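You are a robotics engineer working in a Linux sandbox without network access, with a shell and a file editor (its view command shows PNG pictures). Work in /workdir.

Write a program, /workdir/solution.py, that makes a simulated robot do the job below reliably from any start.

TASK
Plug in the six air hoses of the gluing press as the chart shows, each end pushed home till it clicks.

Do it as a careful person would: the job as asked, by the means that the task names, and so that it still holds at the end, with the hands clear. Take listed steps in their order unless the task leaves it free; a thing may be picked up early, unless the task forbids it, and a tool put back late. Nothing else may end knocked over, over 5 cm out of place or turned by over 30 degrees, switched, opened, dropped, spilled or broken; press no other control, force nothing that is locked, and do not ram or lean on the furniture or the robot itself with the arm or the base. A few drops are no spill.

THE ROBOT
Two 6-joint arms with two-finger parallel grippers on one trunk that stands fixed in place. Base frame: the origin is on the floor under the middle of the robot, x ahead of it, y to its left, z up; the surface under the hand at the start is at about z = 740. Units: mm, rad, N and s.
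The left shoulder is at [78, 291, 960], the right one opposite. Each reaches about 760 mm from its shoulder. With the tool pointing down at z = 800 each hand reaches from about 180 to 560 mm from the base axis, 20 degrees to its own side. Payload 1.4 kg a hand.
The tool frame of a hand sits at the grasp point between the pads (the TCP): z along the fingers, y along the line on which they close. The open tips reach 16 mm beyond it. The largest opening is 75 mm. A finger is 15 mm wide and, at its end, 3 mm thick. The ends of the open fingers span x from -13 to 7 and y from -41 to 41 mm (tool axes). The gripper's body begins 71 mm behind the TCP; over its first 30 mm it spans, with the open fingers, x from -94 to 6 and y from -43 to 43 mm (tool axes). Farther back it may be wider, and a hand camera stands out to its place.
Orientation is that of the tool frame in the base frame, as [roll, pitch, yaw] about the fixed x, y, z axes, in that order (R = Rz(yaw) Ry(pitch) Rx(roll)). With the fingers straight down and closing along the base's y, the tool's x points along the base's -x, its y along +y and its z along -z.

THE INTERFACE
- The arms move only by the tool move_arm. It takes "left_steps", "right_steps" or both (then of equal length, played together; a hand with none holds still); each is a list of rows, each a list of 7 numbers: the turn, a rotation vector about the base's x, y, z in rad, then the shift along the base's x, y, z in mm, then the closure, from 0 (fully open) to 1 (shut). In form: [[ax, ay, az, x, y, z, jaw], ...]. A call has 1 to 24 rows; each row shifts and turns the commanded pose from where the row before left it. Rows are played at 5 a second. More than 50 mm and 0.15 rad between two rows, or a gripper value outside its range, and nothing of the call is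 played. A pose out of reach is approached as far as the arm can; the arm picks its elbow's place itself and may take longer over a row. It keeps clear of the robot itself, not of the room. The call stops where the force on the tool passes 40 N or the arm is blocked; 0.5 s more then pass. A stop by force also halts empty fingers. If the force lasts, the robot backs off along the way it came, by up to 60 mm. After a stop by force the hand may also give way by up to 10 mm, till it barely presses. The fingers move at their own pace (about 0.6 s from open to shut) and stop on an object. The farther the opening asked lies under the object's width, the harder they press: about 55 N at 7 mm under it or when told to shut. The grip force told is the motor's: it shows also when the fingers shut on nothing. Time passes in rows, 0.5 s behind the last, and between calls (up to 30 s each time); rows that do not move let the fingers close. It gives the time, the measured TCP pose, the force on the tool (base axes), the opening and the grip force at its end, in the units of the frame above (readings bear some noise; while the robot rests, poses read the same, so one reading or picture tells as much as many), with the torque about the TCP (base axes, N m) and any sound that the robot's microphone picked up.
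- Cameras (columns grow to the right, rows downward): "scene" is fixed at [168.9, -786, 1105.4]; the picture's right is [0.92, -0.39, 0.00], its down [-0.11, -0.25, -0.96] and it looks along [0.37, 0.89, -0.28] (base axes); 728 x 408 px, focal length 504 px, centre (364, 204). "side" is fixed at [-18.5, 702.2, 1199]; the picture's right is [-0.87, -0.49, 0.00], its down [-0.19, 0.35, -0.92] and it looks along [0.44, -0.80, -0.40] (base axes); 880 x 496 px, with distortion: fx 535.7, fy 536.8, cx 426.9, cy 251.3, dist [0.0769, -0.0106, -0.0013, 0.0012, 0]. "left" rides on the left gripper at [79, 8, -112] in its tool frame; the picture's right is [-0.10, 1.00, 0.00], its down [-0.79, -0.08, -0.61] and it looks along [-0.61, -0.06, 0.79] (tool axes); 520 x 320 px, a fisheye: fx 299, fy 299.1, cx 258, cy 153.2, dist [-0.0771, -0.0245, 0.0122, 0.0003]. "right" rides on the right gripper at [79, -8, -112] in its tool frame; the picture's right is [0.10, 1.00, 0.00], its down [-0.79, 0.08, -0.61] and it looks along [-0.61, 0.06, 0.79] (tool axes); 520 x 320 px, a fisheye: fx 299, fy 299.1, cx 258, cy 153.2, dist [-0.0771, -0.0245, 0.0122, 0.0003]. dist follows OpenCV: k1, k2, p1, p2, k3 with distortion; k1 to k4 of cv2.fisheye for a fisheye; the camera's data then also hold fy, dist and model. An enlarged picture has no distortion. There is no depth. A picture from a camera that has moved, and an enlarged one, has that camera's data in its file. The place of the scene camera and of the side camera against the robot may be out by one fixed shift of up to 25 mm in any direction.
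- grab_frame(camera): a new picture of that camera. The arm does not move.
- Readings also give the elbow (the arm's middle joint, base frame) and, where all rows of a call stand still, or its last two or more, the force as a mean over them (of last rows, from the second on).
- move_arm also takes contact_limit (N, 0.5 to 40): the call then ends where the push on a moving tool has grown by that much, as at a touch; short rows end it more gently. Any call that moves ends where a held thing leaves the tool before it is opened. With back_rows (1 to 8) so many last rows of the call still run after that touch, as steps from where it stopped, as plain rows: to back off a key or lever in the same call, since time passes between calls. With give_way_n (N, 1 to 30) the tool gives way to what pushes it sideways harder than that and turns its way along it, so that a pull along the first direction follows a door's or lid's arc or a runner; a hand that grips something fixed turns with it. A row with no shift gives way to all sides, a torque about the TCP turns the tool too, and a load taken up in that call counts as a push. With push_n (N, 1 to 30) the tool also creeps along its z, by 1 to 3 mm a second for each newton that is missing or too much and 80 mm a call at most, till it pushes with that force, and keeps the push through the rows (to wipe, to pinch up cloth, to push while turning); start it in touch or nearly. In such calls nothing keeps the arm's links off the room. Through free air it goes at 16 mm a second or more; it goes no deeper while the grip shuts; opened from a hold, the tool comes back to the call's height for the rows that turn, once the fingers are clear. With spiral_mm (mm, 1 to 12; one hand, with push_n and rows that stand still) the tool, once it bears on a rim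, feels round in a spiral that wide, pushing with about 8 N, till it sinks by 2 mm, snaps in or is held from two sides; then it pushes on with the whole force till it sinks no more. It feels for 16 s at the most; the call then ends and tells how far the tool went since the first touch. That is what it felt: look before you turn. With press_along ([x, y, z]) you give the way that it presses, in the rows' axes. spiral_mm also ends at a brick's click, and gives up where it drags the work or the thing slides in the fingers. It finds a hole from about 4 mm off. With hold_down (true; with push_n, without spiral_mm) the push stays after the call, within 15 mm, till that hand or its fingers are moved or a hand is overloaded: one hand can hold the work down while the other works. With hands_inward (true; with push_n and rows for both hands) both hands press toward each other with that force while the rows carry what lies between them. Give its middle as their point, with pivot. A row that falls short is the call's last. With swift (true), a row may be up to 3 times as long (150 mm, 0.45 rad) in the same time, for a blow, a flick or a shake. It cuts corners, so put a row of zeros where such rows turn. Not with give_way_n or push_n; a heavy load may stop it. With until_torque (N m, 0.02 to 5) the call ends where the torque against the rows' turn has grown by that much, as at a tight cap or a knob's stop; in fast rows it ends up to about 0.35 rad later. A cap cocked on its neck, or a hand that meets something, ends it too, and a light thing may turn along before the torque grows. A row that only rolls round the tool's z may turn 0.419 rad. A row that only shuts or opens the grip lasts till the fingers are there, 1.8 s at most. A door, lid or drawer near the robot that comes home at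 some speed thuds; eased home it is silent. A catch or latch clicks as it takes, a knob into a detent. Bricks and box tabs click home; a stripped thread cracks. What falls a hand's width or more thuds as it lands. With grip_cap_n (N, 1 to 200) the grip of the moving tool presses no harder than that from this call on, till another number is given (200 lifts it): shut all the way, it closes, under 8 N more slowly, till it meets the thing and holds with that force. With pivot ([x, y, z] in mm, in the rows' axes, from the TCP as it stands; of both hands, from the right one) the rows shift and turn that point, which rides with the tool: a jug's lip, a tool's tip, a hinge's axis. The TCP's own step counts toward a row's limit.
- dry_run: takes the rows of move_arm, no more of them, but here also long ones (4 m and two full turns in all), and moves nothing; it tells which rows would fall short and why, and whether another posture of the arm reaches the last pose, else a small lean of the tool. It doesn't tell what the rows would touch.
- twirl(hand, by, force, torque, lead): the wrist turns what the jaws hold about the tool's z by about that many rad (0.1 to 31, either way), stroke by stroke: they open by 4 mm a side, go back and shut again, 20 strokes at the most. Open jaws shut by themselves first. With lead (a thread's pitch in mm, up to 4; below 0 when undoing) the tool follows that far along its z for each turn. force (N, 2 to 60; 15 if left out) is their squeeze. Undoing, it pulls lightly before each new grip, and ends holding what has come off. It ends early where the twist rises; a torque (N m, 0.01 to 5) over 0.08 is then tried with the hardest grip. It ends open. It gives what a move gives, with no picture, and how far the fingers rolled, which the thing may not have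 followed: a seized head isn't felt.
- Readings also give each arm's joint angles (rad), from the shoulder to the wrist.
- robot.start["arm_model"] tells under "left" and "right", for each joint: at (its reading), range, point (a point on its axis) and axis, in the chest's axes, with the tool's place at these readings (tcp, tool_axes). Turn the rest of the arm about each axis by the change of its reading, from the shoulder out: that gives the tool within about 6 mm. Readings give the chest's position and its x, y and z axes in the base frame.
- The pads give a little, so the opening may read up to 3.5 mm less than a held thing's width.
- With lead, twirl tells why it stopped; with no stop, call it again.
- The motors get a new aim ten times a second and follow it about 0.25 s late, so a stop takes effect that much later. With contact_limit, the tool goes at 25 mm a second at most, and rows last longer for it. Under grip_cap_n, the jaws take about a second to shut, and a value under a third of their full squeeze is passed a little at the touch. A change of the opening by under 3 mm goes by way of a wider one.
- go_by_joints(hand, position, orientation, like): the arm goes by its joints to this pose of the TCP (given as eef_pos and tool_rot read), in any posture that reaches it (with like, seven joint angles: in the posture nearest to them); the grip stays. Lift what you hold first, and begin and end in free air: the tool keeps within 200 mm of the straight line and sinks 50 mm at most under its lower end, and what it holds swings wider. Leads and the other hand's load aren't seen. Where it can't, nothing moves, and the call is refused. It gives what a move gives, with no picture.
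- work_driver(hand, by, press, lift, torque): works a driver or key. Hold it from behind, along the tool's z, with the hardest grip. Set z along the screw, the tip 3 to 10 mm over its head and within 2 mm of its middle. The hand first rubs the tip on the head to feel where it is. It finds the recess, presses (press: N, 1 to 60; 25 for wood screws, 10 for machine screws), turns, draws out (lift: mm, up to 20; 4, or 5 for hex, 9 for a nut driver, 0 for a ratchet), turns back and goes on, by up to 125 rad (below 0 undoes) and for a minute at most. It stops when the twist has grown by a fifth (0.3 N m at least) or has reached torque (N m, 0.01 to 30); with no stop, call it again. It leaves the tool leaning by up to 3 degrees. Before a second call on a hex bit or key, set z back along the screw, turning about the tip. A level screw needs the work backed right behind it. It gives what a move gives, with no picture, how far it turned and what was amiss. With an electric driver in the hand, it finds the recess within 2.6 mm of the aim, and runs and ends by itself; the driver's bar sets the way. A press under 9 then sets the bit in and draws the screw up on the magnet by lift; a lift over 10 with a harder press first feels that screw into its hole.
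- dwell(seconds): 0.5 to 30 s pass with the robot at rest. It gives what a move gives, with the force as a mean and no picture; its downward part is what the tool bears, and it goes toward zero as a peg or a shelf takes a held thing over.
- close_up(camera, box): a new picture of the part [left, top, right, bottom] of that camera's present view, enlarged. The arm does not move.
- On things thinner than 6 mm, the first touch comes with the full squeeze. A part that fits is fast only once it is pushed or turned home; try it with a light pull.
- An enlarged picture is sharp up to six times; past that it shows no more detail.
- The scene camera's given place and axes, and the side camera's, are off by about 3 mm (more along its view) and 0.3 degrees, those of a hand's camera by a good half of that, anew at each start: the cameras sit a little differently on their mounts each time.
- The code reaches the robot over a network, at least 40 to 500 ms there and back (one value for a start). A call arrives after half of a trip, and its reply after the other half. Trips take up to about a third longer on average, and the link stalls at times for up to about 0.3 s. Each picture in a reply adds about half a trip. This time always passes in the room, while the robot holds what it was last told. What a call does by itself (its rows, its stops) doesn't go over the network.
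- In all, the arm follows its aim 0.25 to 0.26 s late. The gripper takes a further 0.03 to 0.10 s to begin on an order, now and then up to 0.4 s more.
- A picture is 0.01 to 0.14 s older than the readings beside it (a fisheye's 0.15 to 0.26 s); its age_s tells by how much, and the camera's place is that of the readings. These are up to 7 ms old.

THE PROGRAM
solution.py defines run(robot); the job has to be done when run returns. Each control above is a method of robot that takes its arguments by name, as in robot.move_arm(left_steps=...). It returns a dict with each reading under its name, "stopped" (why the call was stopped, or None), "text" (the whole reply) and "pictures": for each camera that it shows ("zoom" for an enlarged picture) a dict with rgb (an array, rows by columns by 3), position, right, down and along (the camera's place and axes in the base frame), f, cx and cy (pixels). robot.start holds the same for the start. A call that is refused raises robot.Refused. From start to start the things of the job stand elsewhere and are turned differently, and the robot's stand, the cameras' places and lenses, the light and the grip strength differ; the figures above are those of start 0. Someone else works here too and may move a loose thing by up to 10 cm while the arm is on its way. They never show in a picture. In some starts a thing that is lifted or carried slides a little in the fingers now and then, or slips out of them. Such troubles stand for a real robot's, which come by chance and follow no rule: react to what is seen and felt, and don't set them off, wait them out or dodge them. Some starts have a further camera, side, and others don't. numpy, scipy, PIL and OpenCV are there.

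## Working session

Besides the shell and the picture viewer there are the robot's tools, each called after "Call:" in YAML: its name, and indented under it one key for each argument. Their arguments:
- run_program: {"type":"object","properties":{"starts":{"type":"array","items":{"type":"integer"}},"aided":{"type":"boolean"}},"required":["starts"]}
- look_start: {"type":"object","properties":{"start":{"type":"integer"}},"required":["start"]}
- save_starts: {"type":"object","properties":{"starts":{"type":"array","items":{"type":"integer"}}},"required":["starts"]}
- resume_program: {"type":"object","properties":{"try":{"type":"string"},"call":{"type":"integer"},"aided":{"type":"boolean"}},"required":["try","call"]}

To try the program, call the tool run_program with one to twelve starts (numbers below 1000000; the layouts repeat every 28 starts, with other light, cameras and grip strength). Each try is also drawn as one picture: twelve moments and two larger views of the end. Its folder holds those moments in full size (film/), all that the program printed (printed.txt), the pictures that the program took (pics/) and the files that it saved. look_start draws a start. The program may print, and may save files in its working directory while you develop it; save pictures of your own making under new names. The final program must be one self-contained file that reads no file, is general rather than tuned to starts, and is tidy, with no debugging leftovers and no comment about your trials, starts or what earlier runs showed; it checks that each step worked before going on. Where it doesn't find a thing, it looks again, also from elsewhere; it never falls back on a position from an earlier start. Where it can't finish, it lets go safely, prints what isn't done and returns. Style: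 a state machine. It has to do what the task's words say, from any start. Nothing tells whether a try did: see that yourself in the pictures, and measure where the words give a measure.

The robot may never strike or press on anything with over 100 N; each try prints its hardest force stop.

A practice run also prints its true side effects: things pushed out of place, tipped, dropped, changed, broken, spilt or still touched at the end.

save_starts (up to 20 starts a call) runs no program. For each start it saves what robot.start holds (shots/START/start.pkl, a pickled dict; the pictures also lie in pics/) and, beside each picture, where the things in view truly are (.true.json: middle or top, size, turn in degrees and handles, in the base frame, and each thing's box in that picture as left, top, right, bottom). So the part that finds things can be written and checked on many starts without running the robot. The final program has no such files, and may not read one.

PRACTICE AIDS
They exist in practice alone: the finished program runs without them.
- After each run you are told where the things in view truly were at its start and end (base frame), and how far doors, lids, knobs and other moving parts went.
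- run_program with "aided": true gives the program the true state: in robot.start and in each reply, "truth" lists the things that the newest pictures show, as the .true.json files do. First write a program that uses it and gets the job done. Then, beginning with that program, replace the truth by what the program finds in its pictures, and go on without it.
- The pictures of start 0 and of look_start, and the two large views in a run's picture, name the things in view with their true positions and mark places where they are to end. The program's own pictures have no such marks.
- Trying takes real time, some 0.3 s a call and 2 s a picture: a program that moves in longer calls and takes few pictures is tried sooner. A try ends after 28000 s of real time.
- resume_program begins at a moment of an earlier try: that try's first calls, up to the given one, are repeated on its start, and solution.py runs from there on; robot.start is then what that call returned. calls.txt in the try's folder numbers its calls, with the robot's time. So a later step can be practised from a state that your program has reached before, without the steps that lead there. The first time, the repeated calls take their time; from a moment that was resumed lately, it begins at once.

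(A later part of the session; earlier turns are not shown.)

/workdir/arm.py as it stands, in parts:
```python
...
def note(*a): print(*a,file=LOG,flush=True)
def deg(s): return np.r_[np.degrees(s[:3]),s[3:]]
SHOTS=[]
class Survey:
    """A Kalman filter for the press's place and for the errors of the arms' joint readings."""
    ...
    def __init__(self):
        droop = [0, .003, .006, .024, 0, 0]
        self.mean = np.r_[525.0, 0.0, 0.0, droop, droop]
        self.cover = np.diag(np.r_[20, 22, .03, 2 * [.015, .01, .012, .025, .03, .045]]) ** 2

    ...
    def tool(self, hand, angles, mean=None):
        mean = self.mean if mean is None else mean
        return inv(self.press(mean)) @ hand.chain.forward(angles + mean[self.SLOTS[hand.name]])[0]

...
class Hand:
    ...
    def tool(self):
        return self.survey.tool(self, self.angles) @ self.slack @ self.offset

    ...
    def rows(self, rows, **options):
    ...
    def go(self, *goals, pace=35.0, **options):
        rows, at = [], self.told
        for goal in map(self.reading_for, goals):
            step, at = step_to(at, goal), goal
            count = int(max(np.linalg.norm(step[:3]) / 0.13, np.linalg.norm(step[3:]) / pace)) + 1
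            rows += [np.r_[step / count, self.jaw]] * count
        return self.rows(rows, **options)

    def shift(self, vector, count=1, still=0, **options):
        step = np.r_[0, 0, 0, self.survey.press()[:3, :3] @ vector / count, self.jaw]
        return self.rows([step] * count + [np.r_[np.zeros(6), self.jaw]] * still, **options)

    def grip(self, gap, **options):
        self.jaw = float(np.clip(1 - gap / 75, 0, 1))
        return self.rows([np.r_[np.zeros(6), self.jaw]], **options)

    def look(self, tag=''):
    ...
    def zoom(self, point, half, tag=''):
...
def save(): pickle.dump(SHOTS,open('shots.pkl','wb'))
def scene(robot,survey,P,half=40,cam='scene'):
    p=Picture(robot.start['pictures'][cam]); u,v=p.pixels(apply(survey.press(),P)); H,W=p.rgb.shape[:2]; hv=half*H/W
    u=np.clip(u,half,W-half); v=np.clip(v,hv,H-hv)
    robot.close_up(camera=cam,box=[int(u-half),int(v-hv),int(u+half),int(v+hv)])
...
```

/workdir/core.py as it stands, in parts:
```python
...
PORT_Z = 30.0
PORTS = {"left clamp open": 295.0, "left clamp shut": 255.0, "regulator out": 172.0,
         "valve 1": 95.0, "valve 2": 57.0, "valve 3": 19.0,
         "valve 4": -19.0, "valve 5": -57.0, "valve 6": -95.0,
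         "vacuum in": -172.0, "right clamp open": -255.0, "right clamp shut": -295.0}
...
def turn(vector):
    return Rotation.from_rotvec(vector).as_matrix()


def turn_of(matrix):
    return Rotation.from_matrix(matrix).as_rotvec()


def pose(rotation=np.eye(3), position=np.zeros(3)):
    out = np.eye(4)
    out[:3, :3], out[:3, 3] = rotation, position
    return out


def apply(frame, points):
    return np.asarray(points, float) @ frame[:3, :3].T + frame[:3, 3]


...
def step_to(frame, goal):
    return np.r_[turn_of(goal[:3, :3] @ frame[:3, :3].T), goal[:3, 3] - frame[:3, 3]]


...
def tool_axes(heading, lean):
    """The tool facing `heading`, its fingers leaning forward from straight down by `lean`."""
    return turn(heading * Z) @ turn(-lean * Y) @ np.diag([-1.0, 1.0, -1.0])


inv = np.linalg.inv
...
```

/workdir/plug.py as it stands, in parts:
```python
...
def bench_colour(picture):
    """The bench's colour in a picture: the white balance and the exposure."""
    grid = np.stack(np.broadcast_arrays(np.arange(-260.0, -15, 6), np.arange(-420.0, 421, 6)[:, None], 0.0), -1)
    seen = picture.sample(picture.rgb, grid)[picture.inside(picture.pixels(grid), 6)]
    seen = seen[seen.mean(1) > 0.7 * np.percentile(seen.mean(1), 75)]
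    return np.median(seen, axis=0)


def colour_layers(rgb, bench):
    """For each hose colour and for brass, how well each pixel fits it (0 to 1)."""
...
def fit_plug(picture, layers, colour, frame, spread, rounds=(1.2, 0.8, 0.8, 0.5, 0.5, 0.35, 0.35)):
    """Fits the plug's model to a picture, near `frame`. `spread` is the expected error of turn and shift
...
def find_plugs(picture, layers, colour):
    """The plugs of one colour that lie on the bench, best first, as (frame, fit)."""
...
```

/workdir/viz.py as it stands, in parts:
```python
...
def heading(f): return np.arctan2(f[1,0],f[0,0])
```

View /workdir/start0/pics/000_side.png

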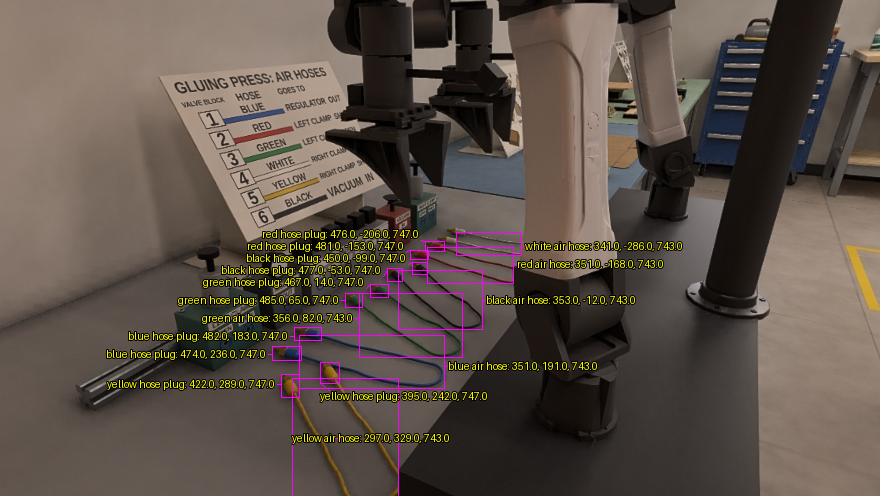

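```bash
cd /workdir && cat viz.py mont.py t_plug.py kin.py && ls runs runs/006_start23 && cat runs/006_start23/log.txt | cut -c1-330 | head -60
```

```text
from plug import *
np.set_printoptions(precision=2,suppress=True,linewidth=200)
def tile(p,frame,size=200,half=30,text=''):
    c=p.pixels(apply(frame,[-10,0,0])); sc=p.focal[0]/np.linalg.norm(frame[:3,3]-p.frame[:3,3]); k=size/(2*half*sc)
    M=np.float32([[k,0,size/2-k*c[0]],[0,k,size/2-k*c[1]]])
    im=cv2.warpAffine(np.clip(p.rgb[:,:,::-1]*1.3,0,255).astype(np.uint8),M,(size,size),flags=cv2.INTER_CUBIC)
    e=plug_outline(apply(inv(frame),p.frame[:3,3]))[0]
    for u in (p.pixels(apply(frame,e))-c)*k+size/2: cv2.circle(im,(int(u[0]*16),int(u[1]*16)),10,(255,0,255),-1,cv2.LINE_AA,4)
    for i,t in enumerate(text.split('\n')): cv2.putText(im,t,(2,11+12*i),0,0.38,(0,255,255))
    return im
def heading(f): return np.arctan2(f[1,0],f[0,0])
import sys,cv2,numpy as np
def mont(files,out,cols=2,scale=1.0):
    ims=[cv2.imread(f) if isinstance(f,str) else f for f in files]
    ims=[cv2.resize(i,None,fx=scale,fy=scale,interpolation=cv2.INTER_CUBIC if scale>1 else cv2.INTER_AREA) for i in ims if i is not None]
    h=max(i.shape[0] for i in ims); w=max(i.shape[1] for i in ims)
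    rows=(len(ims)+cols-1)//cols
    M=np.zeros((rows*h,cols*w,3),np.uint8)
    for k,i in enumerate(ims):
        M[k//cols*h:k//cols*h+i.shape[0],k%cols*w:k%cols*w+i.shape[1]]=i
    cv2.imwrite(out,M)
if __name__=='__main__':
    mont(sys.argv[4:],sys.argv[1],int(sys.argv[2]),float(sys.argv[3]))
from viz import *
from mont import mont
import pickle,time
ims=[]
for run in ('005_start0','005_start17','005_start23'):
    L=pickle.load(open(f'runs/{run}/log.pkl','rb'))['log']; L=[l for l in L if l['cam'] in('left','right')]
    for i in (1,11,17,22):
        l=L[i]
        p=Picture(l['pic']); p.frame=pose(position=[-529,0,-740])@p.told
        r=sight_press(p,np.diag([.04,.05,.04,15,20,2])**2); p.frame=nudge(p.frame,r[0])
        t=time.time(); lay=colour_layers(p.rgb,bench_colour(p)); out=[]
        for c in COLOURS:
            for f,q in find_plugs(p,lay,c):
                T=[t for t in l['truth'] if t['name']==c+' hose plug']; mid=apply(f,[-8.5,0,0])+[529,0,740]
                e=min([np.r_[(np.array(t['centre'])-mid)[:2],t['yaw']+90-np.degrees(heading(f))] for t in T],key=lambda e:np.hypot(*e[:2])) if T else np.zeros(3)
                ims.append(tile(p,f,140,30,f'{run[9:]} {i} {c}\n{e.round()}\n\n\n\n\n\n\n\n\n{(q*100).round().astype(int)}'))
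        print(run,i,round(time.time()-t,1),len(ims))
mont(ims,'tmp/a.png',12,1)
import numpy as np, pickle
from scipy.spatial.transform import Rotation as Rot
def rv(v): return Rot.from_rotvec(v).as_matrix()
def tool(yaw,pitch,roll=0):
    "yaw: heading of the plug, pitch: lean forward from straight down (deg)"
    R0=np.diag([-1.,1,-1])
    return rv([0,0,np.radians(yaw)])@rv([np.radians(roll),0,0])@rv([0,-np.radians(pitch),0])@R0
class Arm:
    def __init__(s,m,chest):
        s.idx=[0,1,3,4,5,6]
        s.at=np.array(m['at'])[s.idx]; s.rng=np.array(m['range'])[s.idx]
        s.pt=np.array(m['point'])[s.idx]+chest; s.ax=np.array(m['axis'])[s.idx]
        s.ax/=np.linalg.norm(s.ax,axis=1)[:,None]
        s.p0=np.array(m['tcp'])+chest; s.R0=np.array(m['tool_axes']).T
        u,_,v=np.linalg.svd(s.R0); s.R0=u@v
    def fk(s,q):
        R=np.eye(3); t=np.zeros(3); A=[];P=[]
        for i in range(6):
            A.append(R@s.ax[i]); P.append(R@s.pt[i]+t)
            r=rv(s.ax[i]*(q[i]-s.at[i]))
            t=t+R@(s.pt[i]-r@s.pt[i]); R=R@r
        return R@s.p0+t,R@s.R0,np.array(A),np.array(P)
    def ik(s,p,R,q=None):
        q=s.at.copy() if q is None else q.copy()
        for it in range(80):
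            pp,RR,A,P=s.fk(q)
            e=np.r_[(p-pp)/300,Rot.from_matrix(R@RR.T).as_rotvec()]
            if np.linalg.norm(e)<1e-4: break
            J=np.vstack([np.cross(A,pp-P).T/300,A.T])
            dq=J.T@np.linalg.solve(J@J.T+1e-3*np.eye(6),e)
            dq*=min(1,0.4/np.abs(dq).max())
            q=np.clip(q+dq,s.rng[:,0],s.rng[:,1])
        return q,np.linalg.norm(e)
if __name__=='__main__':
    d=pickle.load(open('shots/0/start.pkl','rb'))
    a=Arm(d['arm_model']['left'],np.array(d['chest position']))
    np.set_printoptions(precision=2,suppress=True,linewidth=200)
    print(a.fk(np.array(d['left_joint angles'])[a.idx])[:2])
    for pitch in (0,20,30,45):
      for yaw in (0,):
        print('pitch',pitch,'yaw',yaw)
        for x in (300,360,420,480,540):
            print(x,' '.join('%4d'%(y) if a.ik(np.array([x,y,770.]),tool(yaw,pitch))[1]<2e-3 else '   .' for y in range(400,-351,-50)))
    for y in (300,100,-50,-150,-250):
        print(y,a.ik(np.array([530,y,775.]),tool(0,30)))
runs:
003_start20
004_start0
005_start0
005_start17
005_start23
006_start23
007_start8

runs/006_start23:
calls.txt
film
film.png
log.txt
pics
printed.txt
shots.pkl
solution.py
move right 2.3 8 asked [  -1.38  -18.72   -0.18  -21.86 -263.85  -29.22] went [   0.27  -18.4    -0.33  -23.19 -257.3   -31.16] at [-250.85 -399.96  230.05] F [-0.3  1.1 -0.3] gap 74.9 0.0 None [] {}
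move left 4.2 5 asked [  -1.08  -18.37    0.35   79.5   -49.81 -128.86] went [  -1.17  -18.36   -0.03   77.7   -48.79 -130.17] at [-151.09   99.91  130.97] F [-0.1  1.3  2.1] gap 75.1 0.1 None [] {}
 sight left [  0.9   -2.61   1.31  -4.16   9.19 -13.18] [ 0.93 -0.52  1.33  1.59  9.06 -3.72] (221, 11)
move left 6.6 4 asked [ -0.71  -7.41  -1.12  88.5  -53.92 -56.85] went [ -0.57  -7.2   -0.96  89.42 -53.6  -59.3 ] at [-59.2   59.25  68.86] F [-2.9  2.1 -0.1] gap 75.1 0.0 None [] {}
 sight left [-0.04  0.2  -0.02  0.33 -1.18  1.77] [-0.05  0.01 -0.03  0.04 -1.12  1.2 ] (364, 10)
move left 9.1 5 asked [  0.52  -0.88  -0.28 -37.7  164.41  -0.65] went [  0.46  -0.14  -0.18 -40.96 162.95  -1.91] at [-100.23  220.91   68.34] F [ 1.8 -0.9 -1.4] gap 75.1 0.0 None [] {}
 sight left [-0.25  0.21 -0.23  1.23 -0.34 -0.45] [-0.22  0.37 -0.12  1.15 -0.79  0.27] (222, 8)
[522.49  -8.13   0.  ] [-0.07  0.27  0.61  1.58  1.17  1.22]
[-62.98 124.4    7.  ] -0.1437852541431105
move left 11.2 3 asked [ -0.39  -0.36  -8.19  21.83 -95.32 -24.73] went [ -0.96  -0.98  -8.44  24.01 -95.57 -23.23] at [-75.54 124.25  44.27] F [-1.9  1.7  0.3] gap 32.4 0.0 None [] {}
move left 12.2 1 asked [ 0.71  0.47  0.27 -1.25  2.11 -1.91] went [ 0.76  0.16  0.11 -0.81  2.05 -0.98] at [-76.35 126.31  43.29] F [-0.8  1.3  1.1] gap 32.4 0.1 None [] {}
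 sight left [-0.04 -0.23 -0.11 -0.08 -1.54 -0.25] [-0.05 -0.07 -0.14  0.12 -1.36  0.28] (325, 11)
move left 14.4 1 asked [ -0.06   0.46   0.2   -0.5    1.16 -20.83] went [  0.26   0.65   0.31  -1.53   2.76 -20.88] at [-77.65 127.93  23.28] F [ 0.1 -0.6  0.9] gap 32.4 0.1 None [] {}
move left 15.5 1 asked [-0.32 -0.19 -0.11  0.8  -1.53  0.28] went [-0.27 -0.01 -0.06  0.49 -0.7  -0.24] at [-77.16 127.24  23.04] F [ 1.1 -1.1 -0.5] gap 32.4 0.0 None [] {}
 sight left [ 0.07 -0.12 -0.11 -0.22 -1.79 -0.36] [ 0.06  0.02 -0.18 -0.05 -1.42  0.09] (275, 9)
move left 18.3 7 asked [  0.   0.   0.   0.   0. -14.] went [-0.02 -0.11 -0.   -0.38 -0.16 -7.67] at [-77.78 126.57  15.1 ] F [ 0.1 -1.2  2.6] gap 32.4 0.0 stopped in row 7 (left hand): the force on the tool changed by as much as was asked; the commanded pose now lies on the row's line, as far along as the tool got ["stopped in 
 sight left [-0.01 -0.12 -0.15  0.29 -0.72  0.06] [-0.01 -0.05 -0.16  0.33 -0.67  0.3 ] (268, 8)
move left 21.3 1 asked [0. 0. 0. 0. 0. 0.] went [-0.1   0.01 -0.05  0.01 -0.2   0.2 ] at [-77.32 126.66  15.7 ] F [-0.3 -0.6  0. ] gap 14.5 52.4 None [] {}
 sight left [ 0.04 -0.06 -0.13  0.19 -0.64  0.06] [ 0.04 -0.03 -0.14  0.2  -0.61  0.17] (296, 9)
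[(array([-51.26, 177.06,   7.  ]), np.float64(-0.1280991473017043), 90), (array([-62.57, 124.13,   7.  ]), np.float64(-0.1455524398216476), 90)]
move left 23.7 2 asked [  0.     0.     0.   -10.    -0.06  25.  ] went [-0.1  -0.06 -0.22 -8.63 -0.26 23.93] at [-86.   126.38  39.55] F [ 2.5 -0.4 -1. ] gap 14.5 52.5 None [] {}
 sight left [ 0.03 -0.43  0.11 -0.45  0.12 -2.23] [ 0.03  0.09  0.1   0.06  0.17 -0.4 ] (334, 10)
[(array([-51.26, 177.09,   7.  ]), np.float64(-0.12814067577672245), 90), (array([-71.57, 125.21,  30.  ]), np.float64(-0.14559396829666574), 90)]
move left 26.7 2 asked [ 0.06 -0.21  8.32 44.76 46.06  1.9 ] went [ 0.22 -0.1   8.29 42.6  43.88  3.42] at [-43.54 171.38  42.22] F [-3.9  1.8  0.5] gap 14.5 52.3 None [] {}
move left 27.8 1 asked [-0.12 -0.14  0.02  1.56  0.66 -1.68] went [ 0.1   0.    0.11  1.36  1.06 -1.58] at [-42.18 172.45  40.63] F [-1.6  1.1  0.9] gap 14.5 52.2 None [] {}
 sight left [-0.21  0.06 -0.22 -0.4   0.08  0.58] [-0.19  0.03 -0.16 -0.45 -0.19  0.5 ] (316, 9)
[(array([-51.07, 177.02,   7.  ]), np.float64(-0.1452317459671282), 90), (array([-27.12, 168.89,  33.  ]), np.float64(-0.00560540580758185), 90)]
move left 30.5 1 asked [ 0.    0.    0.   -0.01  1.    0.  ] went [ 0.   -0.    0.11  0.49  0.78 -0.11] at [-42.14 172.11  41.49] F [-2.1 -0.9  0.4] gap 14.5 51.6 None [] {}
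move left 31.6 1 asked [ 0.    0.    0.   -0.01  1.    0.  ] went [-0.    0.    0.11  0.19  1.06  0.  ] at [-41.95 173.17  41.49] F [-1.6  0.7  0. ] gap 14.5 52.0 None [] {}
move left 32.6 1 asked [ 0.    0.    0.   -0.01  1.    0.  ] went [ 0.   -0.    0.11 -0.    0.78 -0.09] at [-41.95 173.95  41.4 ] F [ 1.8 -0.8 -0.8] gap 14.5 52.4 None [] {}
move left 33.7 1 asked [ 0.    0.    0.    0.01 -1.    0.  ] went [-0.2   0.29 -0.03 -2.13  1.01 -1.64] at [-44.08 174.95  39.75] F [ 0.4 -0.2  0. ] gap 14.5 52.1 None [] {}
move left 34.8 1 asked [ 0.    0.    0.    0.01 -1.    0.  ] went [ 0.01 -0.12 -0.06  0.29 -1.25 -0.01] at [-43.79 173.7   39.74] F [-1.5  0.9  0.2] gap 14.5 52.0 None [] {}
move left 35.8 1 asked [ 0.    0.    0.    0.01 -1.    0.  ] went [-0.    0.    0.   -0.01 -0.01  0.  ] at [-43.8  173.7   39.74] F [-1.5  0.1  0.2] gap 14.5 52.2 None [] {}
move left 36.9 1 asked [ 0.    0.    0.    0.01 -1.    0.  ] went [-0.11 -0.06 -0.05  0.73 -1.52  0.37] at [-43.07 172.18  40.11] F [-2.4  0.9  0.6] gap 14.5 52.4 None [] {}
move left 38.0 1 asked [ 0.    0.    0.    0.01 -1.    0.  ] went [ 0.01 -0.01 -0.12 -0.18 -1.24  0.1 ] at [-43.25 170.94  40.21] F [-1.   0.5 -0.2] gap 14.5 52.2 None [] {}
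move left 39.0 1 asked [0. 0. 0. 0. 0. 1.] went [-0.11  0.   -0.05  0.33 -0.03  0.38] at [-42.92 170.91  40.59] F [-0.6  0.2  0.4] gap 14.5 51.9 None [] {}
move left 40.1 1 asked [0. 0. 0. 0. 0. 1.] went [ 0.06 -0.12  0.14  0.59 -0.58  0.57] at [-42.34 170.33  41.16] F [-0.5  0.9 -0.3] gap 14.5 52.2 None [] {}
move left 41.2 1 asked [0. 0. 0. 0. 0. 1.] went [ 0.   -0.11 -0.    0.91 -0.01  1.29] at [-41.43 170.33  42.45] F [-1.5  0.1 -1.5] gap 14.5 51.9 None [] {}
move left 42.2 1 asked [0. 0. 0. 0. 0. 1.] went [-0.    0.11  0.   -0.27  0.28  0.31] at [-41.7  170.6   42.76] F [ 0.7  0.1 -0.7] gap 14.5 51.8 None [] {}
move left 43.3 1 asked [ 0.  0.  0.  0.  0. -1.] went [-0.   -0.    0.   -0.13 -0.39 -0.19] at [-41.83 170.21  42.57] F [-1.6  0.9  0.2] gap 14.5 52.3 None [] {}
move left 44.3 1 asked [ 0.  0.  0.  0.  0. -1.] went [-0.05  0.06 -0.02 -0.6   0.62 -0.58] at [-42.43 170.83  41.99] F [ 1.8  0.3 -0.9] gap 14.5 51.8 None [] {}
move left 45.4 1 asked [ 0.  0.  0.  0.  0. -1.] went [-0.   -0.    0.   -0.1  -0.21 -0.38] at [-42.53 170.62  41.61] F [-1.2 -0.3 -0.4] gap 14.5 51.6 None [] {}
move left 46.4 1 asked [ 0.  0.  0.  0.  0. -1.] went [-0.    0.   -0.   -0.09  0.   -0.1 ] at [-42.62 170.62  41.5 ] F [-0.9  0.6  0.1] gap 14.5 52.1 None [] {}
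move left 47.5 1 asked [ 0.  0.  0.  0.  0. -1.] went [ 0.   -0.   -0.    0.48  0.02 -1.51] at [-42.15 170.65  40.  ] F [0.1 0.4 0.6] gap 14.5 51.9 None [] {}
```

```bash
cd /workdir && sed -i 's/np.r_\[525.0, 0.0, 0.0, droop, droop\]/np.r_[532.0, -8.0, 0.0, droop, droop]/' arm.py && cat > solution.py <<'EOF'
import sys; sys.path.insert(0,'/workdir')
from arm import *
from viz import *
LEAN=np.radians(40)
def grasp_pose(plug,up=0):
    h=heading(plug); p=apply(plug,[-24,0,0]); p[2]=16+up
    return pose(tool_axes(h,LEAN),p)
def truthW(H,colour):
    out=[]
    for t in H.truth or []:
        if t['name']==colour+' hose plug':
            out.append((np.array(t['centre'])-[538,-10,740],t['yaw']+90,t['tilt']))
    return out
def run(robot):
    sv=Survey(); L=Hand(robot,'left',sv); R=Hand(robot,'right',sv)
    R.go(pose(tool_axes(0,.3),[-250,-400,230]))
    H=L
    for colour,port,y0,mode in (('blue','valve 1',170,0),('blue','regulator out',210,1),('green','valve 3',60,2)):
        H.jaw=0
        H.go(pose(tool_axes(0,.35),[-120,y0,120])); p=H.look('high')
        lay=colour_layers(p.rgb,bench_colour(p)); bench=bench_colour(p)
        c=[(f,q) for f,q in find_plugs(p,lay,colour) if q[0]>.5 and q[1]>.3]
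        note('cands',[(f[:2,3],np.degrees(heading(f)),q) for f,q in c],truthW(H,colour))
        plug=min(c,key=lambda e:e[0][1,3])[0]
        H.jaw=1-32/75
        H.go(grasp_pose(plug,60),grasp_pose(plug,24)); H.look('pre')
        z=H.zoom(apply(plug,[-10,0,0]),60,'prez')
        plug,q=fit_plug(z,colour_layers(z.rgb,bench),colour,plug,[0,0,.08,3,3,0]); note('refit',plug[:3,3],np.degrees(heading(plug)),q)
        H.go(grasp_pose(plug,7))
        H.shift(-14*Z,7,contact_limit=4)
        H.grip(0); H.look('shut')
        held=inv(H.tool)@plug
        note('held expected',held[:3,3],np.degrees(turn_of(held[:3,:3]@inv(tool_axes(0,LEAN)))))
        held[1,3]=0; held[:3,:3]=turn(Y*turn_of(held[:3,:3]@inv(tool_axes(0,LEAN)).T)[1])@tool_axes(0,LEAN).T
        z=H.zoom(apply(H.tool@held,[-10,0,0]),50,'shutz')
        H.shift([-10,0,35],2)
        y=PORTS[port]
        def at(x): return pose(position=[x,y,PORT_Z])@inv(held)
        H.go(at(-35)); H.go(at(-22)); H.look('before')
        z=H.zoom(apply(H.tool@held,[-10,0,0]),50,'beforez')
        f,q=fit_plug(z,colour_layers(z.rgb,bench),colour,H.tool@held,[0,.06,.03,1.5,1.5,1.5]); note('heldfit',deg(step_to(H.tool@held,f)),q,truthW(H,colour))
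        SHOTS[-1]['fit']=f
        held[:3,3]=apply(inv(H.tool),f[:3,3])
        H.go(at(-17)); H.look('near'); note('plug at',(H.tool@held)[:3,3],truthW(H,colour))
        H.go(at(-16)); note('plug at',(H.tool@held)[:3,3])
        scene(robot,sv,[0,y,30],50)
        if mode==0:
            H.shift(24*X,12,contact_limit=15)
        elif mode==1:
            H.rows([np.r_[np.zeros(6),1.0]]*10,push_n=15,press_along=[1,0,0])
        else:
            H.rows([np.r_[np.zeros(6),1.0]]*2,push_n=20,press_along=[1,0,0],spiral_mm=4)
        note(H.reply['text'])
        H.look('pushed'); note('plug at',(H.tool@held)[:3,3],truthW(H,colour))
        H.zoom(apply(H.tool@held,[-10,0,0]),50,'pushedz')
        scene(robot,sv,[0,y,30],50)
        H.grip(24); H.shift([-25,0,30],2); H.look('left'); note(truthW(H,colour))
        scene(robot,sv,[0,y,30],50)
    save()
EOF
```

```text
(no output)
```

Call:
run_program:
  starts: [23]
  aided: true

```text
start 23: the program ran to its end; ended at 107 s after 82 calls; force stops 0; side effects: none; picture: runs/008_start23/film.png
truly, at the start (base frame, mm): yellow air hose middle [274.0, 159.0, 744.0]; yellow hose plug middle [390.0, 226.0, 747.0], turned -71.0 degrees; yellow hose plug middle [401.0, 172.0, 747.0], turned -70.0 degrees; blue air hose middle [339.0, 146.0, 747.0]; blue hose plug middle [470.0, 170.0, 747.0], turned -97.0 degrees; blue hose plug middle [459.0, 116.0, 747.0], turned -98.0 degrees; green air hose middle [345.0, 111.0, 743.0]; green hose plug middle [464.0, 59.0, 747.0], turned -124.0 degrees; green hose plug middle [434.0, 14.0, 747.0], turned -123.0 degrees; black air hose middle [300.0, -65.0, 743.0]; black hose plug middle [427.0, -37.0, 747.0], turned -90.0 degrees; black hose plug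 middle [428.0, -91.0, 747.0], turned -90.0 degrees; red air hose middle [277.0, -244.0, 745.0]; red hose plug middle [385.0, -169.0, 747.0], turned -65.0 degrees; red hose plug middle [402.0, -219.0, 747.0], turned -65.0 degrees; white air hose middle [337.0, -274.0, 743.0]
truly, at the end (base frame, mm): yellow air hose middle [281.0, 152.0, 744.0]; yellow hose plug middle [390.0, 226.0, 747.0], turned -71.0 degrees; yellow hose plug middle [408.0, 174.0, 747.0], turned -58.0 degrees; blue air hose middle [397.0, 110.0, 761.0]; blue hose plug middle [522.0, 162.0, 771.0], turned -90.0 degrees; blue hose plug middle [521.0, 85.0, 772.0], turned -90.0 degrees; green air hose middle [387.0, 84.0, 743.0]; green hose plug middle [476.0, 50.0, 747.0], turned -144.0 degrees; green hose plug middle [512.0, 2.0, 747.0], turned -111.0 degrees; black air hose middle [300.0, -65.0, 743.0]; black hose plug middle [427.0, -37.0, 747.0], turned -90.0 degrees; black hose plug middle [428.0, -91.0, 747.0], turned -90.0 degrees; red air hose middle [277.0, -244.0, 745.0]; red hose plug middle [385.0, -169.0, 747.0], turned -65.0 degrees; red hose plug middle [402.0, -219.0, 747.0], turned -65.0 degrees; white air hose middle [337.0, -274.0, 743.0]
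```

```bash
cd /workdir && cut -c1-420 runs/008_start23/log.txt | grep -v '^ sight' | grep -v -E '^(left_|right_|chest|time_s)'; ls runs/008_start23/pics | grep png | tr '\n' ' '
```

```text
move right 2.3 8 asked [  -1.41  -18.71   -0.18  -14.9  -271.97  -29.19] went [   0.15  -18.59   -0.24  -16.43 -265.09  -29.52] at [-251.09 -399.75  231.69] F [-0.1  1.1  0.6] gap 74.9 0.0 None [] {}
move left 4.4 6 asked [  -0.77  -21.4     0.32  117.24   13.51 -138.47] went [  -1.07  -21.12    0.02  114.86   12.6  -139.85] at [-120.94  169.31  121.29] F [ 1.8 -0.2  2.1] gap 75.1 0.1 None [] {}
cands [(array([-57.96, 179.19]), np.float64(-7.140462366716152), array([0.72, 0.61, 0.35, 0.03])), (array([-69.31, 126.  ]), np.float64(-7.140405639991642), array([0.73, 0.63, 0.35, 0.03]))] [(array([-68., 180.,   7.]), -7.0, 90), (array([-79., 126.,   7.]), -8.0, 90)]
move left 8.0 5 asked [ -1.84 -20.07  -8.04  19.37 -44.29 -77.26] went [ -1.87 -20.15  -8.12  20.62 -42.52 -79.74] at [-92.31 129.38  39.15] F [-0.4  0.1  0.9] gap 32.6 0.0 None [] {}
refit [-72.92 126.47   7.  ] -9.54783637982848 [0.7  0.5  0.47 0.05]
move left 10.5 1 asked [  0.43  -0.05  -2.43  -4.59   1.38 -16.61] went [  0.61   0.04  -2.33  -5.81   2.22 -15.96] at [-97.61 131.24  23.55] F [ 0.  -1.   0.7] gap 32.6 0.0 None [] {}
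move left 12.5 7 asked [  0.   0.   0.   0.   0. -14.] went [ 0.08 -0.01 -0.04  0.1   0.05 -8.54] at [-97.5  131.29  15.02] F [-3.1  1.2  5.5] gap 32.5 0.1 stopped in row 6 (left hand): the force on the tool changed by as much as was asked; the commanded pose now lies on the row's line, as far along as the tool got ["stopped in row 6 (left hand): the force on the tool changed by as much as was asked; the commanded po
move left 13.7 1 asked [0. 0. 0. 0. 0. 0.] went [-0.18 -0.03  0.08  1.63 -0.8   0.95] at [-95.87 130.49  15.96] F [-1.8  0.3  1.2] gap 14.6 51.7 None [] {}
held expected [-11.27   0.39  21.56] [ 0.15 79.96  0.09]
move left 16.2 2 asked [  0.     0.     0.   -10.     0.01  35.  ] went [  0.04   0.1   -0.4  -10.23  -0.85  33.  ] at [-105.4   128.91   49.29] F [ 1.9 -0.5 -2. ] gap 14.6 51.8 None [] {}
move left 17.5 2 asked [ -0.53   0.32   9.89  47.43 -34.43 -10.03] went [ -0.12   0.05   9.72  46.86 -32.42  -9.16] at [-58.54  96.49  40.13] F [-1.7  1.4  0.6] gap 14.6 51.7 None [] {}
move left 18.5 1 asked [-0.01 -0.17  0.15 14.12 -1.39 -0.68] went [-0.13 -0.39  0.41 13.4  -2.97 -0.37] at [-45.15  93.53  39.76] F [-2.5  0.9  0.3] gap 14.6 51.9 None [] {}
heldfit [ 0.   -0.36  0.06  5.24  1.27 -1.13] [0.45 0.22 0.56 0.09] [(array([-68., 181.,   8.]), -12.0, 90), (array([-28.,  95.,  31.]), 0.0, 90)]
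move left 21.0 1 asked [ 0.06  0.24 -0.2   1.13  0.    0.57] went [0.12 0.06 0.11 2.37 0.46 0.9 ] at [-43.47  94.22  40.79] F [-2.8  1.   0. ] gap 14.6 51.7 None [] {}
plug at [-15.66  95.53  30.4 ] [(array([-68., 179.,   7.]), -11.0, 90), (array([-26.,  95.,  32.]), 1.0, 90)]
move left 22.7 1 asked [-0.12  0.17 -0.3  -0.3  -0.36 -0.31] went [ 0.07  0.24 -0.33 -0.72  0.8  -0.89] at [-44.13  94.91  39.87] F [ 1.7 -0.6  0.7] gap 14.6 51.2 None [] {}
plug at [-16.42  96.18  29.4 ]
move left 26.2 12 asked [ 0.    0.    0.   24.    0.01  0.  ] went [ 0.58  0.72 -0.39 10.33 -0.7   1.17] at [-33.8   94.21  41.05] F [-1.2 -0.1  2.9] gap 14.6 52.2 stopped in row 11 (left hand): the force on the tool changed by as much as was asked; the commanded pose now lies on the row's line, as far along as the tool got ["stopped in row 11 (left hand): the force on the tool changed by as much as was asked; the co
left joints allow a turn about the tool's z of: [2.443, -1.571]
stopped in row 11 (left hand): the force on the tool changed by as much as was asked; the commanded pose now lies on the row's line, as far along as the tool got
plug at [-6.42 95.46 30.1 ] [(array([-68., 179.,   7.]), -11.0, 90), (array([-17.,  95.,  32.]), 0.0, 90)]
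move left 29.2 1 asked [0. 0. 0. 0. 0. 0.] went [-0.48 -0.57  0.11  0.5   0.79 -1.79] at [-33.5   95.06  39.14] F [-0.3 -0.2 -0.1] gap 24.7 0.0 None [] {}
move left 30.4 2 asked [  0.     0.     0.   -25.    -0.02  30.  ] went [ -0.35  -0.1   -0.39 -23.81  -0.62  29.18] at [-57.31  94.44  68.32] F [ 2.  -1.  -0.9] gap 24.7 0.2 None [] {}
[(array([-68., 179.,   7.]), -11.0, 90), (array([-17.,  95.,  32.]), 0.0, 90)]
move left 33.4 5 asked [  0.63  19.24   0.09 -61.01 115.96  50.38] went [  0.09  19.28   1.25 -62.27 113.87  53.53] at [-119.08  210.25  121.09] F [ 2.1 -0.7 -0.5] gap 74.8 0.0 None [] {}
cands [(array([-58.22, 178.82]), np.float64(-9.916394141868638), array([0.71, 0.57, 0.34, 0.04]))] [(array([-68., 179.,   7.]), -11.0, 90), (array([-17.,  95.,  32.]), 0.0, 90)]
move left 37.2 6 asked [ -1.37 -19.76 -10.53  36.56 -27.75 -78.84] went [ -1.37 -19.25 -10.83  35.58 -26.86 -78.86] at [-83.22 183.31  42.19] F [0.3 0.5 0.9] gap 32.2 0.1 None [] {}
refit [-60.95 179.56   7.  ] -12.10244039223883 [0.7  0.49 0.47 0.03]
move left 39.7 1 asked [ -0.1   -0.32  -2.05  -1.21   1.94 -19.59] went [  0.11  -0.27  -1.78  -2.01   1.39 -20.72] at [-85.   184.12  21.83] F [-0.3 -0.5  1.4] gap 32.2 0.1 None [] {}
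move left 41.6 7 asked [  0.   0.   0.   0.   0. -14.] went [-0.02  0.12 -0.04 -0.46  0.52 -6.65] at [-85.46 184.64  15.18] F [-0.8  0.1  3.2] gap 32.2 0.1 stopped in row 5 (left hand): the force on the tool changed by as much as was asked; the commanded pose now lies on the row's line, as far along as the tool got ["stopped in row 5 (left hand): the force on the tool changed by as much as was asked; the commanded po
move left 42.9 1 asked [0. 0. 0. 0. 0. 0.] went [-0.16 -0.07 -0.22  0.08 -0.12  0.08] at [-85.37 184.51  15.26] F [ 0.5 -0.1  0.5] gap 14.6 51.9 None [] {}
held expected [-13.36   1.94  22.2 ] [ 0.15 79.9  -0.3 ]
move left 45.3 2 asked [  0.     0.     0.   -10.    -0.04  35.  ] went [ 0.03 -0.07 -0.42 -8.77 -0.88 33.84] at [-94.06 182.02  49.3 ] F [ 1.1 -0.3 -2.1] gap 14.6 51.8 None [] {}
move left 46.6 2 asked [ -0.73   0.52  12.81  34.24 -10.39 -11.13] went [-0.63 -0.12 12.63 34.46 -9.97 -9.57] at [-59.59 172.05  39.73] F [-2.2  1.   1.6] gap 14.6 51.5 None [] {}
move left 47.7 1 asked [ 0.44  0.23  0.19 13.17  0.09 -1.2 ] went [ 0.3   0.06  0.56 13.24 -0.04 -1.48] at [-46.35 172.02  38.25] F [-1.4  1.   0.2] gap 14.6 51.3 None [] {}
heldfit [-0.   -0.52  1.41  5.5   1.69 -1.9 ] [0.59 0.18 0.56 0.11] [(array([-29., 173.,  30.]), 2.0, 90), (array([-17.,  95.,  32.]), 0.0, 90)]
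move left 50.1 1 asked [ 0.16  0.21 -0.34  0.26 -1.62  1.77] went [ 0.4   0.8  -0.13  0.3  -1.53  1.11] at [-46.96 170.4   39.71] F [-1.2 -0.1 -0.1] gap 14.6 51.7 None [] {}
plug at [-16.69 173.83  28.81] [(array([-28., 173.,  31.]), 2.0, 89), (array([-17.,  95.,  32.]), 0.0, 90)]
move left 51.8 1 asked [-0.25 -0.61 -0.45  0.52 -1.54  0.99] went [ 0.11 -0.22 -0.47 -0.49 -0.39 -0.51] at [-47.06 171.49  38.98] F [-1.   0.7  0.1] gap 14.6 51.5 None [] {}
plug at [-17.13 173.21  28.42]
move left 55.2 10 asked [0. 0. 0. 0. 0. 0.] went [ 1.15  3.75 -0.49 15.5   2.35 -4.09] at [-31.56 173.84  34.89] F [-13.4   0.9  11. ] gap 14.6 52.2 None [] {'push_n': 15, 'press_along': [1, 0, 0]}
left joints allow a turn about the tool's z of: [2.269, -1.745]
plug at [ -4.06 172.93  23.36] [(array([-16., 172.,  29.]), -1.0, 98), (array([-17.,  95.,  32.]), 0.0, 90)]
move left 58.4 1 asked [0. 0. 0. 0. 0. 0.] went [-1.28 -3.74  0.3  16.19 -3.22  4.79] at [-17.08 168.2   40.58] F [-0.7  0.2  0.8] gap 24.5 0.1 None [] {}
move left 59.7 2 asked [  0.     0.     0.   -25.    -0.12  30.  ] went [ -0.15  -0.42  -0.44 -22.69  -0.25  29.64] at [-39.77 167.95  70.23] F [ 2.4 -1.1 -0.6] gap 24.5 0.1 None [] {}
[(array([-16., 172.,  31.]), 0.0, 92), (array([-17.,  95.,  32.]), 0.0, 90)]
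move left 62.7 5 asked [  -0.6    20.39    0.26  -83.25 -113.73   48.53] went [   0.27   19.17    0.89  -83.26 -109.12   52.38] at [-121.62   62.05  121.17] F [ 0.1  0.5 -0.1] gap 75.3 0.0 None [] {}
cands [(array([-58.03,  56.12]), np.float64(-41.21222014939485), array([0.79, 0.73, 0.31, 0.05])), (array([-82.23,   8.03]), np.float64(-39.495109673806674), array([0.73, 0.74, 0.29, 0.06]))] [(array([-66.,  61.,   7.]), -40.0, 90), (array([-90.,  12.,   7.]), -38.0, 90)]
move left 66.8 8 asked [ -6.04 -19.97 -39.09  20.29 -37.73 -78.1 ] went [ -6.86 -17.81 -38.95  21.6  -40.03 -80.2 ] at [-99.35  21.4   40.94] F [0.1 0.6 0.4] gap 31.8 0.0 None [] {}
refit [-82.53  10.19   7.  ] -38.299508976631806 [0.69 0.57 0.44 0.04]
move left 69.3 1 asked [ -0.45  -0.57   0.85  -0.74   3.43 -17.95] went [ -0.23  -0.63   0.42  -1.4    2.95 -18.41] at [-101.93   24.54   22.48] F [ 0.6 -0.1  1.5] gap 31.8 0.1 None [] {}
move left 71.4 7 asked [  0.   0.   0.   0.   0. -14.] went [-0.07 -0.09 -0.   -0.73  0.18 -6.97] at [-102.66   24.71   15.51] F [-0.4  0.2  3.1] gap 31.8 0.0 stopped in row 6 (left hand): the force on the tool changed by as much as was asked; the commanded pose now lies on the row's line, as far along as the tool got ["stopped in row 6 (left hand): the force on the tool changed by as much as was asked; the commanded
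move left 72.7 1 asked [0. 0. 0. 0. 0. 0.] went [-0.08  0.07 -0.02  0.8   0.35  0.18] at [-101.86   25.07   15.69] F [-1.2  0.6  0.1] gap 14.6 51.8 None [] {}
held expected [-12.67   1.06  21.9 ] [ 0.11 79.99 -0.6 ]
move left 75.0 2 asked [  0.     0.     0.   -10.    -0.05  35.  ] went [ 0.09 -0.01 -0.3  -8.81 -0.48 32.85] at [-110.53   23.79   48.49] F [ 1.5 -1.  -2.3] gap 14.6 51.9 None [] {}
move left 77.1 6 asked [ -1.29   1.74  39.21  51.    -4.85 -11.35] went [-0.28  0.08 39.11 50.17 -4.43 -8.41] at [-60.36  19.36  40.07] F [-3.   2.3  0.3] gap 14.6 51.8 None [] {}
move left 78.2 1 asked [ 0.14 -0.08  0.04 14.73 -0.1  -1.3 ] went [-0.1  -0.26  0.55 15.3   0.12 -0.65] at [-45.06  19.48  39.42] F [-1.1  1.5  0.4] gap 14.6 51.8 None [] {}
heldfit [ 0.   -0.49  0.64  5.7   1.27 -2.31] [0.42 0.28 0.6  0.08] [(array([-63.,  60.,   7.]), -51.0, 90), (array([-28.,  21.,  31.]), 0.0, 90)]
move left 80.6 1 asked [ 0.17  0.3  -0.54 -1.48 -2.49  1.33] went [ 0.25  0.35 -0.28 -1.31 -1.85  1.06] at [-46.34  18.37  40.68] F [-2.9  1.4  0.5] gap 14.6 52.0 None [] {}
plug at [-15.37  21.28  30.49] [(array([-63.,  60.,   7.]), -51.0, 90), (array([-28.,  21.,  33.]), 0.0, 90)]
move left 82.3 1 asked [-0.02  0.04 -0.4  -0.67 -2.09 -0.45] went [ 0.   -0.06 -0.29 -0.73 -2.17 -0.01] at [-45.58  17.68  41.42] F [-0.3  0.3  0.2] gap 14.6 51.8 None [] {}
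plug at [-16.08  18.97  30.51]
move left 101.2 2 asked [0. 0. 0. 0. 0. 0.] went [ 2.12 12.55 -3.5  14.79 -1.32 -9.73] at [-30.8   16.36  31.69] F [-5.6 -5.3 -3.8] gap 14.6 51.9 None ['the left tool went since the first touch: [2.8, -3.1, -6.8]'] {'push_n': 20, 'press_along': [1, 0, 0], 'spiral_mm': 4}
left joints allow a turn about the tool's z of: [2.618, -1.571]
the left tool went since the first touch: [2.8, -3.1, -6.8]
plug at [-11.12  12.19  10.04] [(array([-63.,  60.,   7.]), -53.0, 90), (array([-24.,  12.,  14.]), -4.0, 76)]
move left 104.2 1 asked [0. 0. 0. 0. 0. 0.] went [-0.37 -3.52  1.6  14.95  0.34  5.83] at [-22.39  12.72  33.28] F [-8.5 -1.4 -2.6] gap 24.2 0.1 None [] {}
move left 105.5 2 asked [  0.     0.     0.   -25.    -0.16  30.  ] went [-1.18 -7.14  1.25  5.46 -3.86 44.48] at [-16.93   8.86  77.77] F [ 1.7 -2.4 -0.3] gap 24.2 0.1 None [] {}
[(array([-62.,  60.,   7.]), -54.0, 90), (array([-26.,  12.,   7.]), -21.0, 90)]
000_left.png 000_right.png 000_scene.png 000_side.png 003_left.png 006_left.png 007_zoom.png 012_left.png 013_zoom.png 017_left.png 019_zoom.png 021_left.png 023_zoom.png 026_left.png 027_zoom.png 028_zoom.png 031_left.png 032_zoom.png 035_left.png 038_left.png 039_zoom.png 044_left.png 045_zoom.png 049_left.png 051_zoom.png 053_left.png 055_zoom.png 058_left.png 059_zoom.png 060_zoom.png 063_left.png 064_zoom.png 067_left.png 070_left.png 071_zoom.png 076_left.png 077_zoom.png 082_left.png 083_zoom.png 085_left.png 087_zoom.png 090_left.png 091_zoom.png 092_zoom.png 095_left.png 096_zoom.png 
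```

```bash
cd /workdir/runs/008_start23/pics && python3 ../../../mont.py ../../../tmp/a.png 4 0.6 007_zoom.png 013_zoom.png 019_zoom.png 027_zoom.png 023_zoom.png 028_zoom.png 032_zoom.png 064_zoom.png 059_zoom.png 060_zoom.png 091_zoom.png 092_zoom.png; grep -n -i -E "click|sound|hear" ../calls.txt ../log.txt | head
```

```text
(no output)
```

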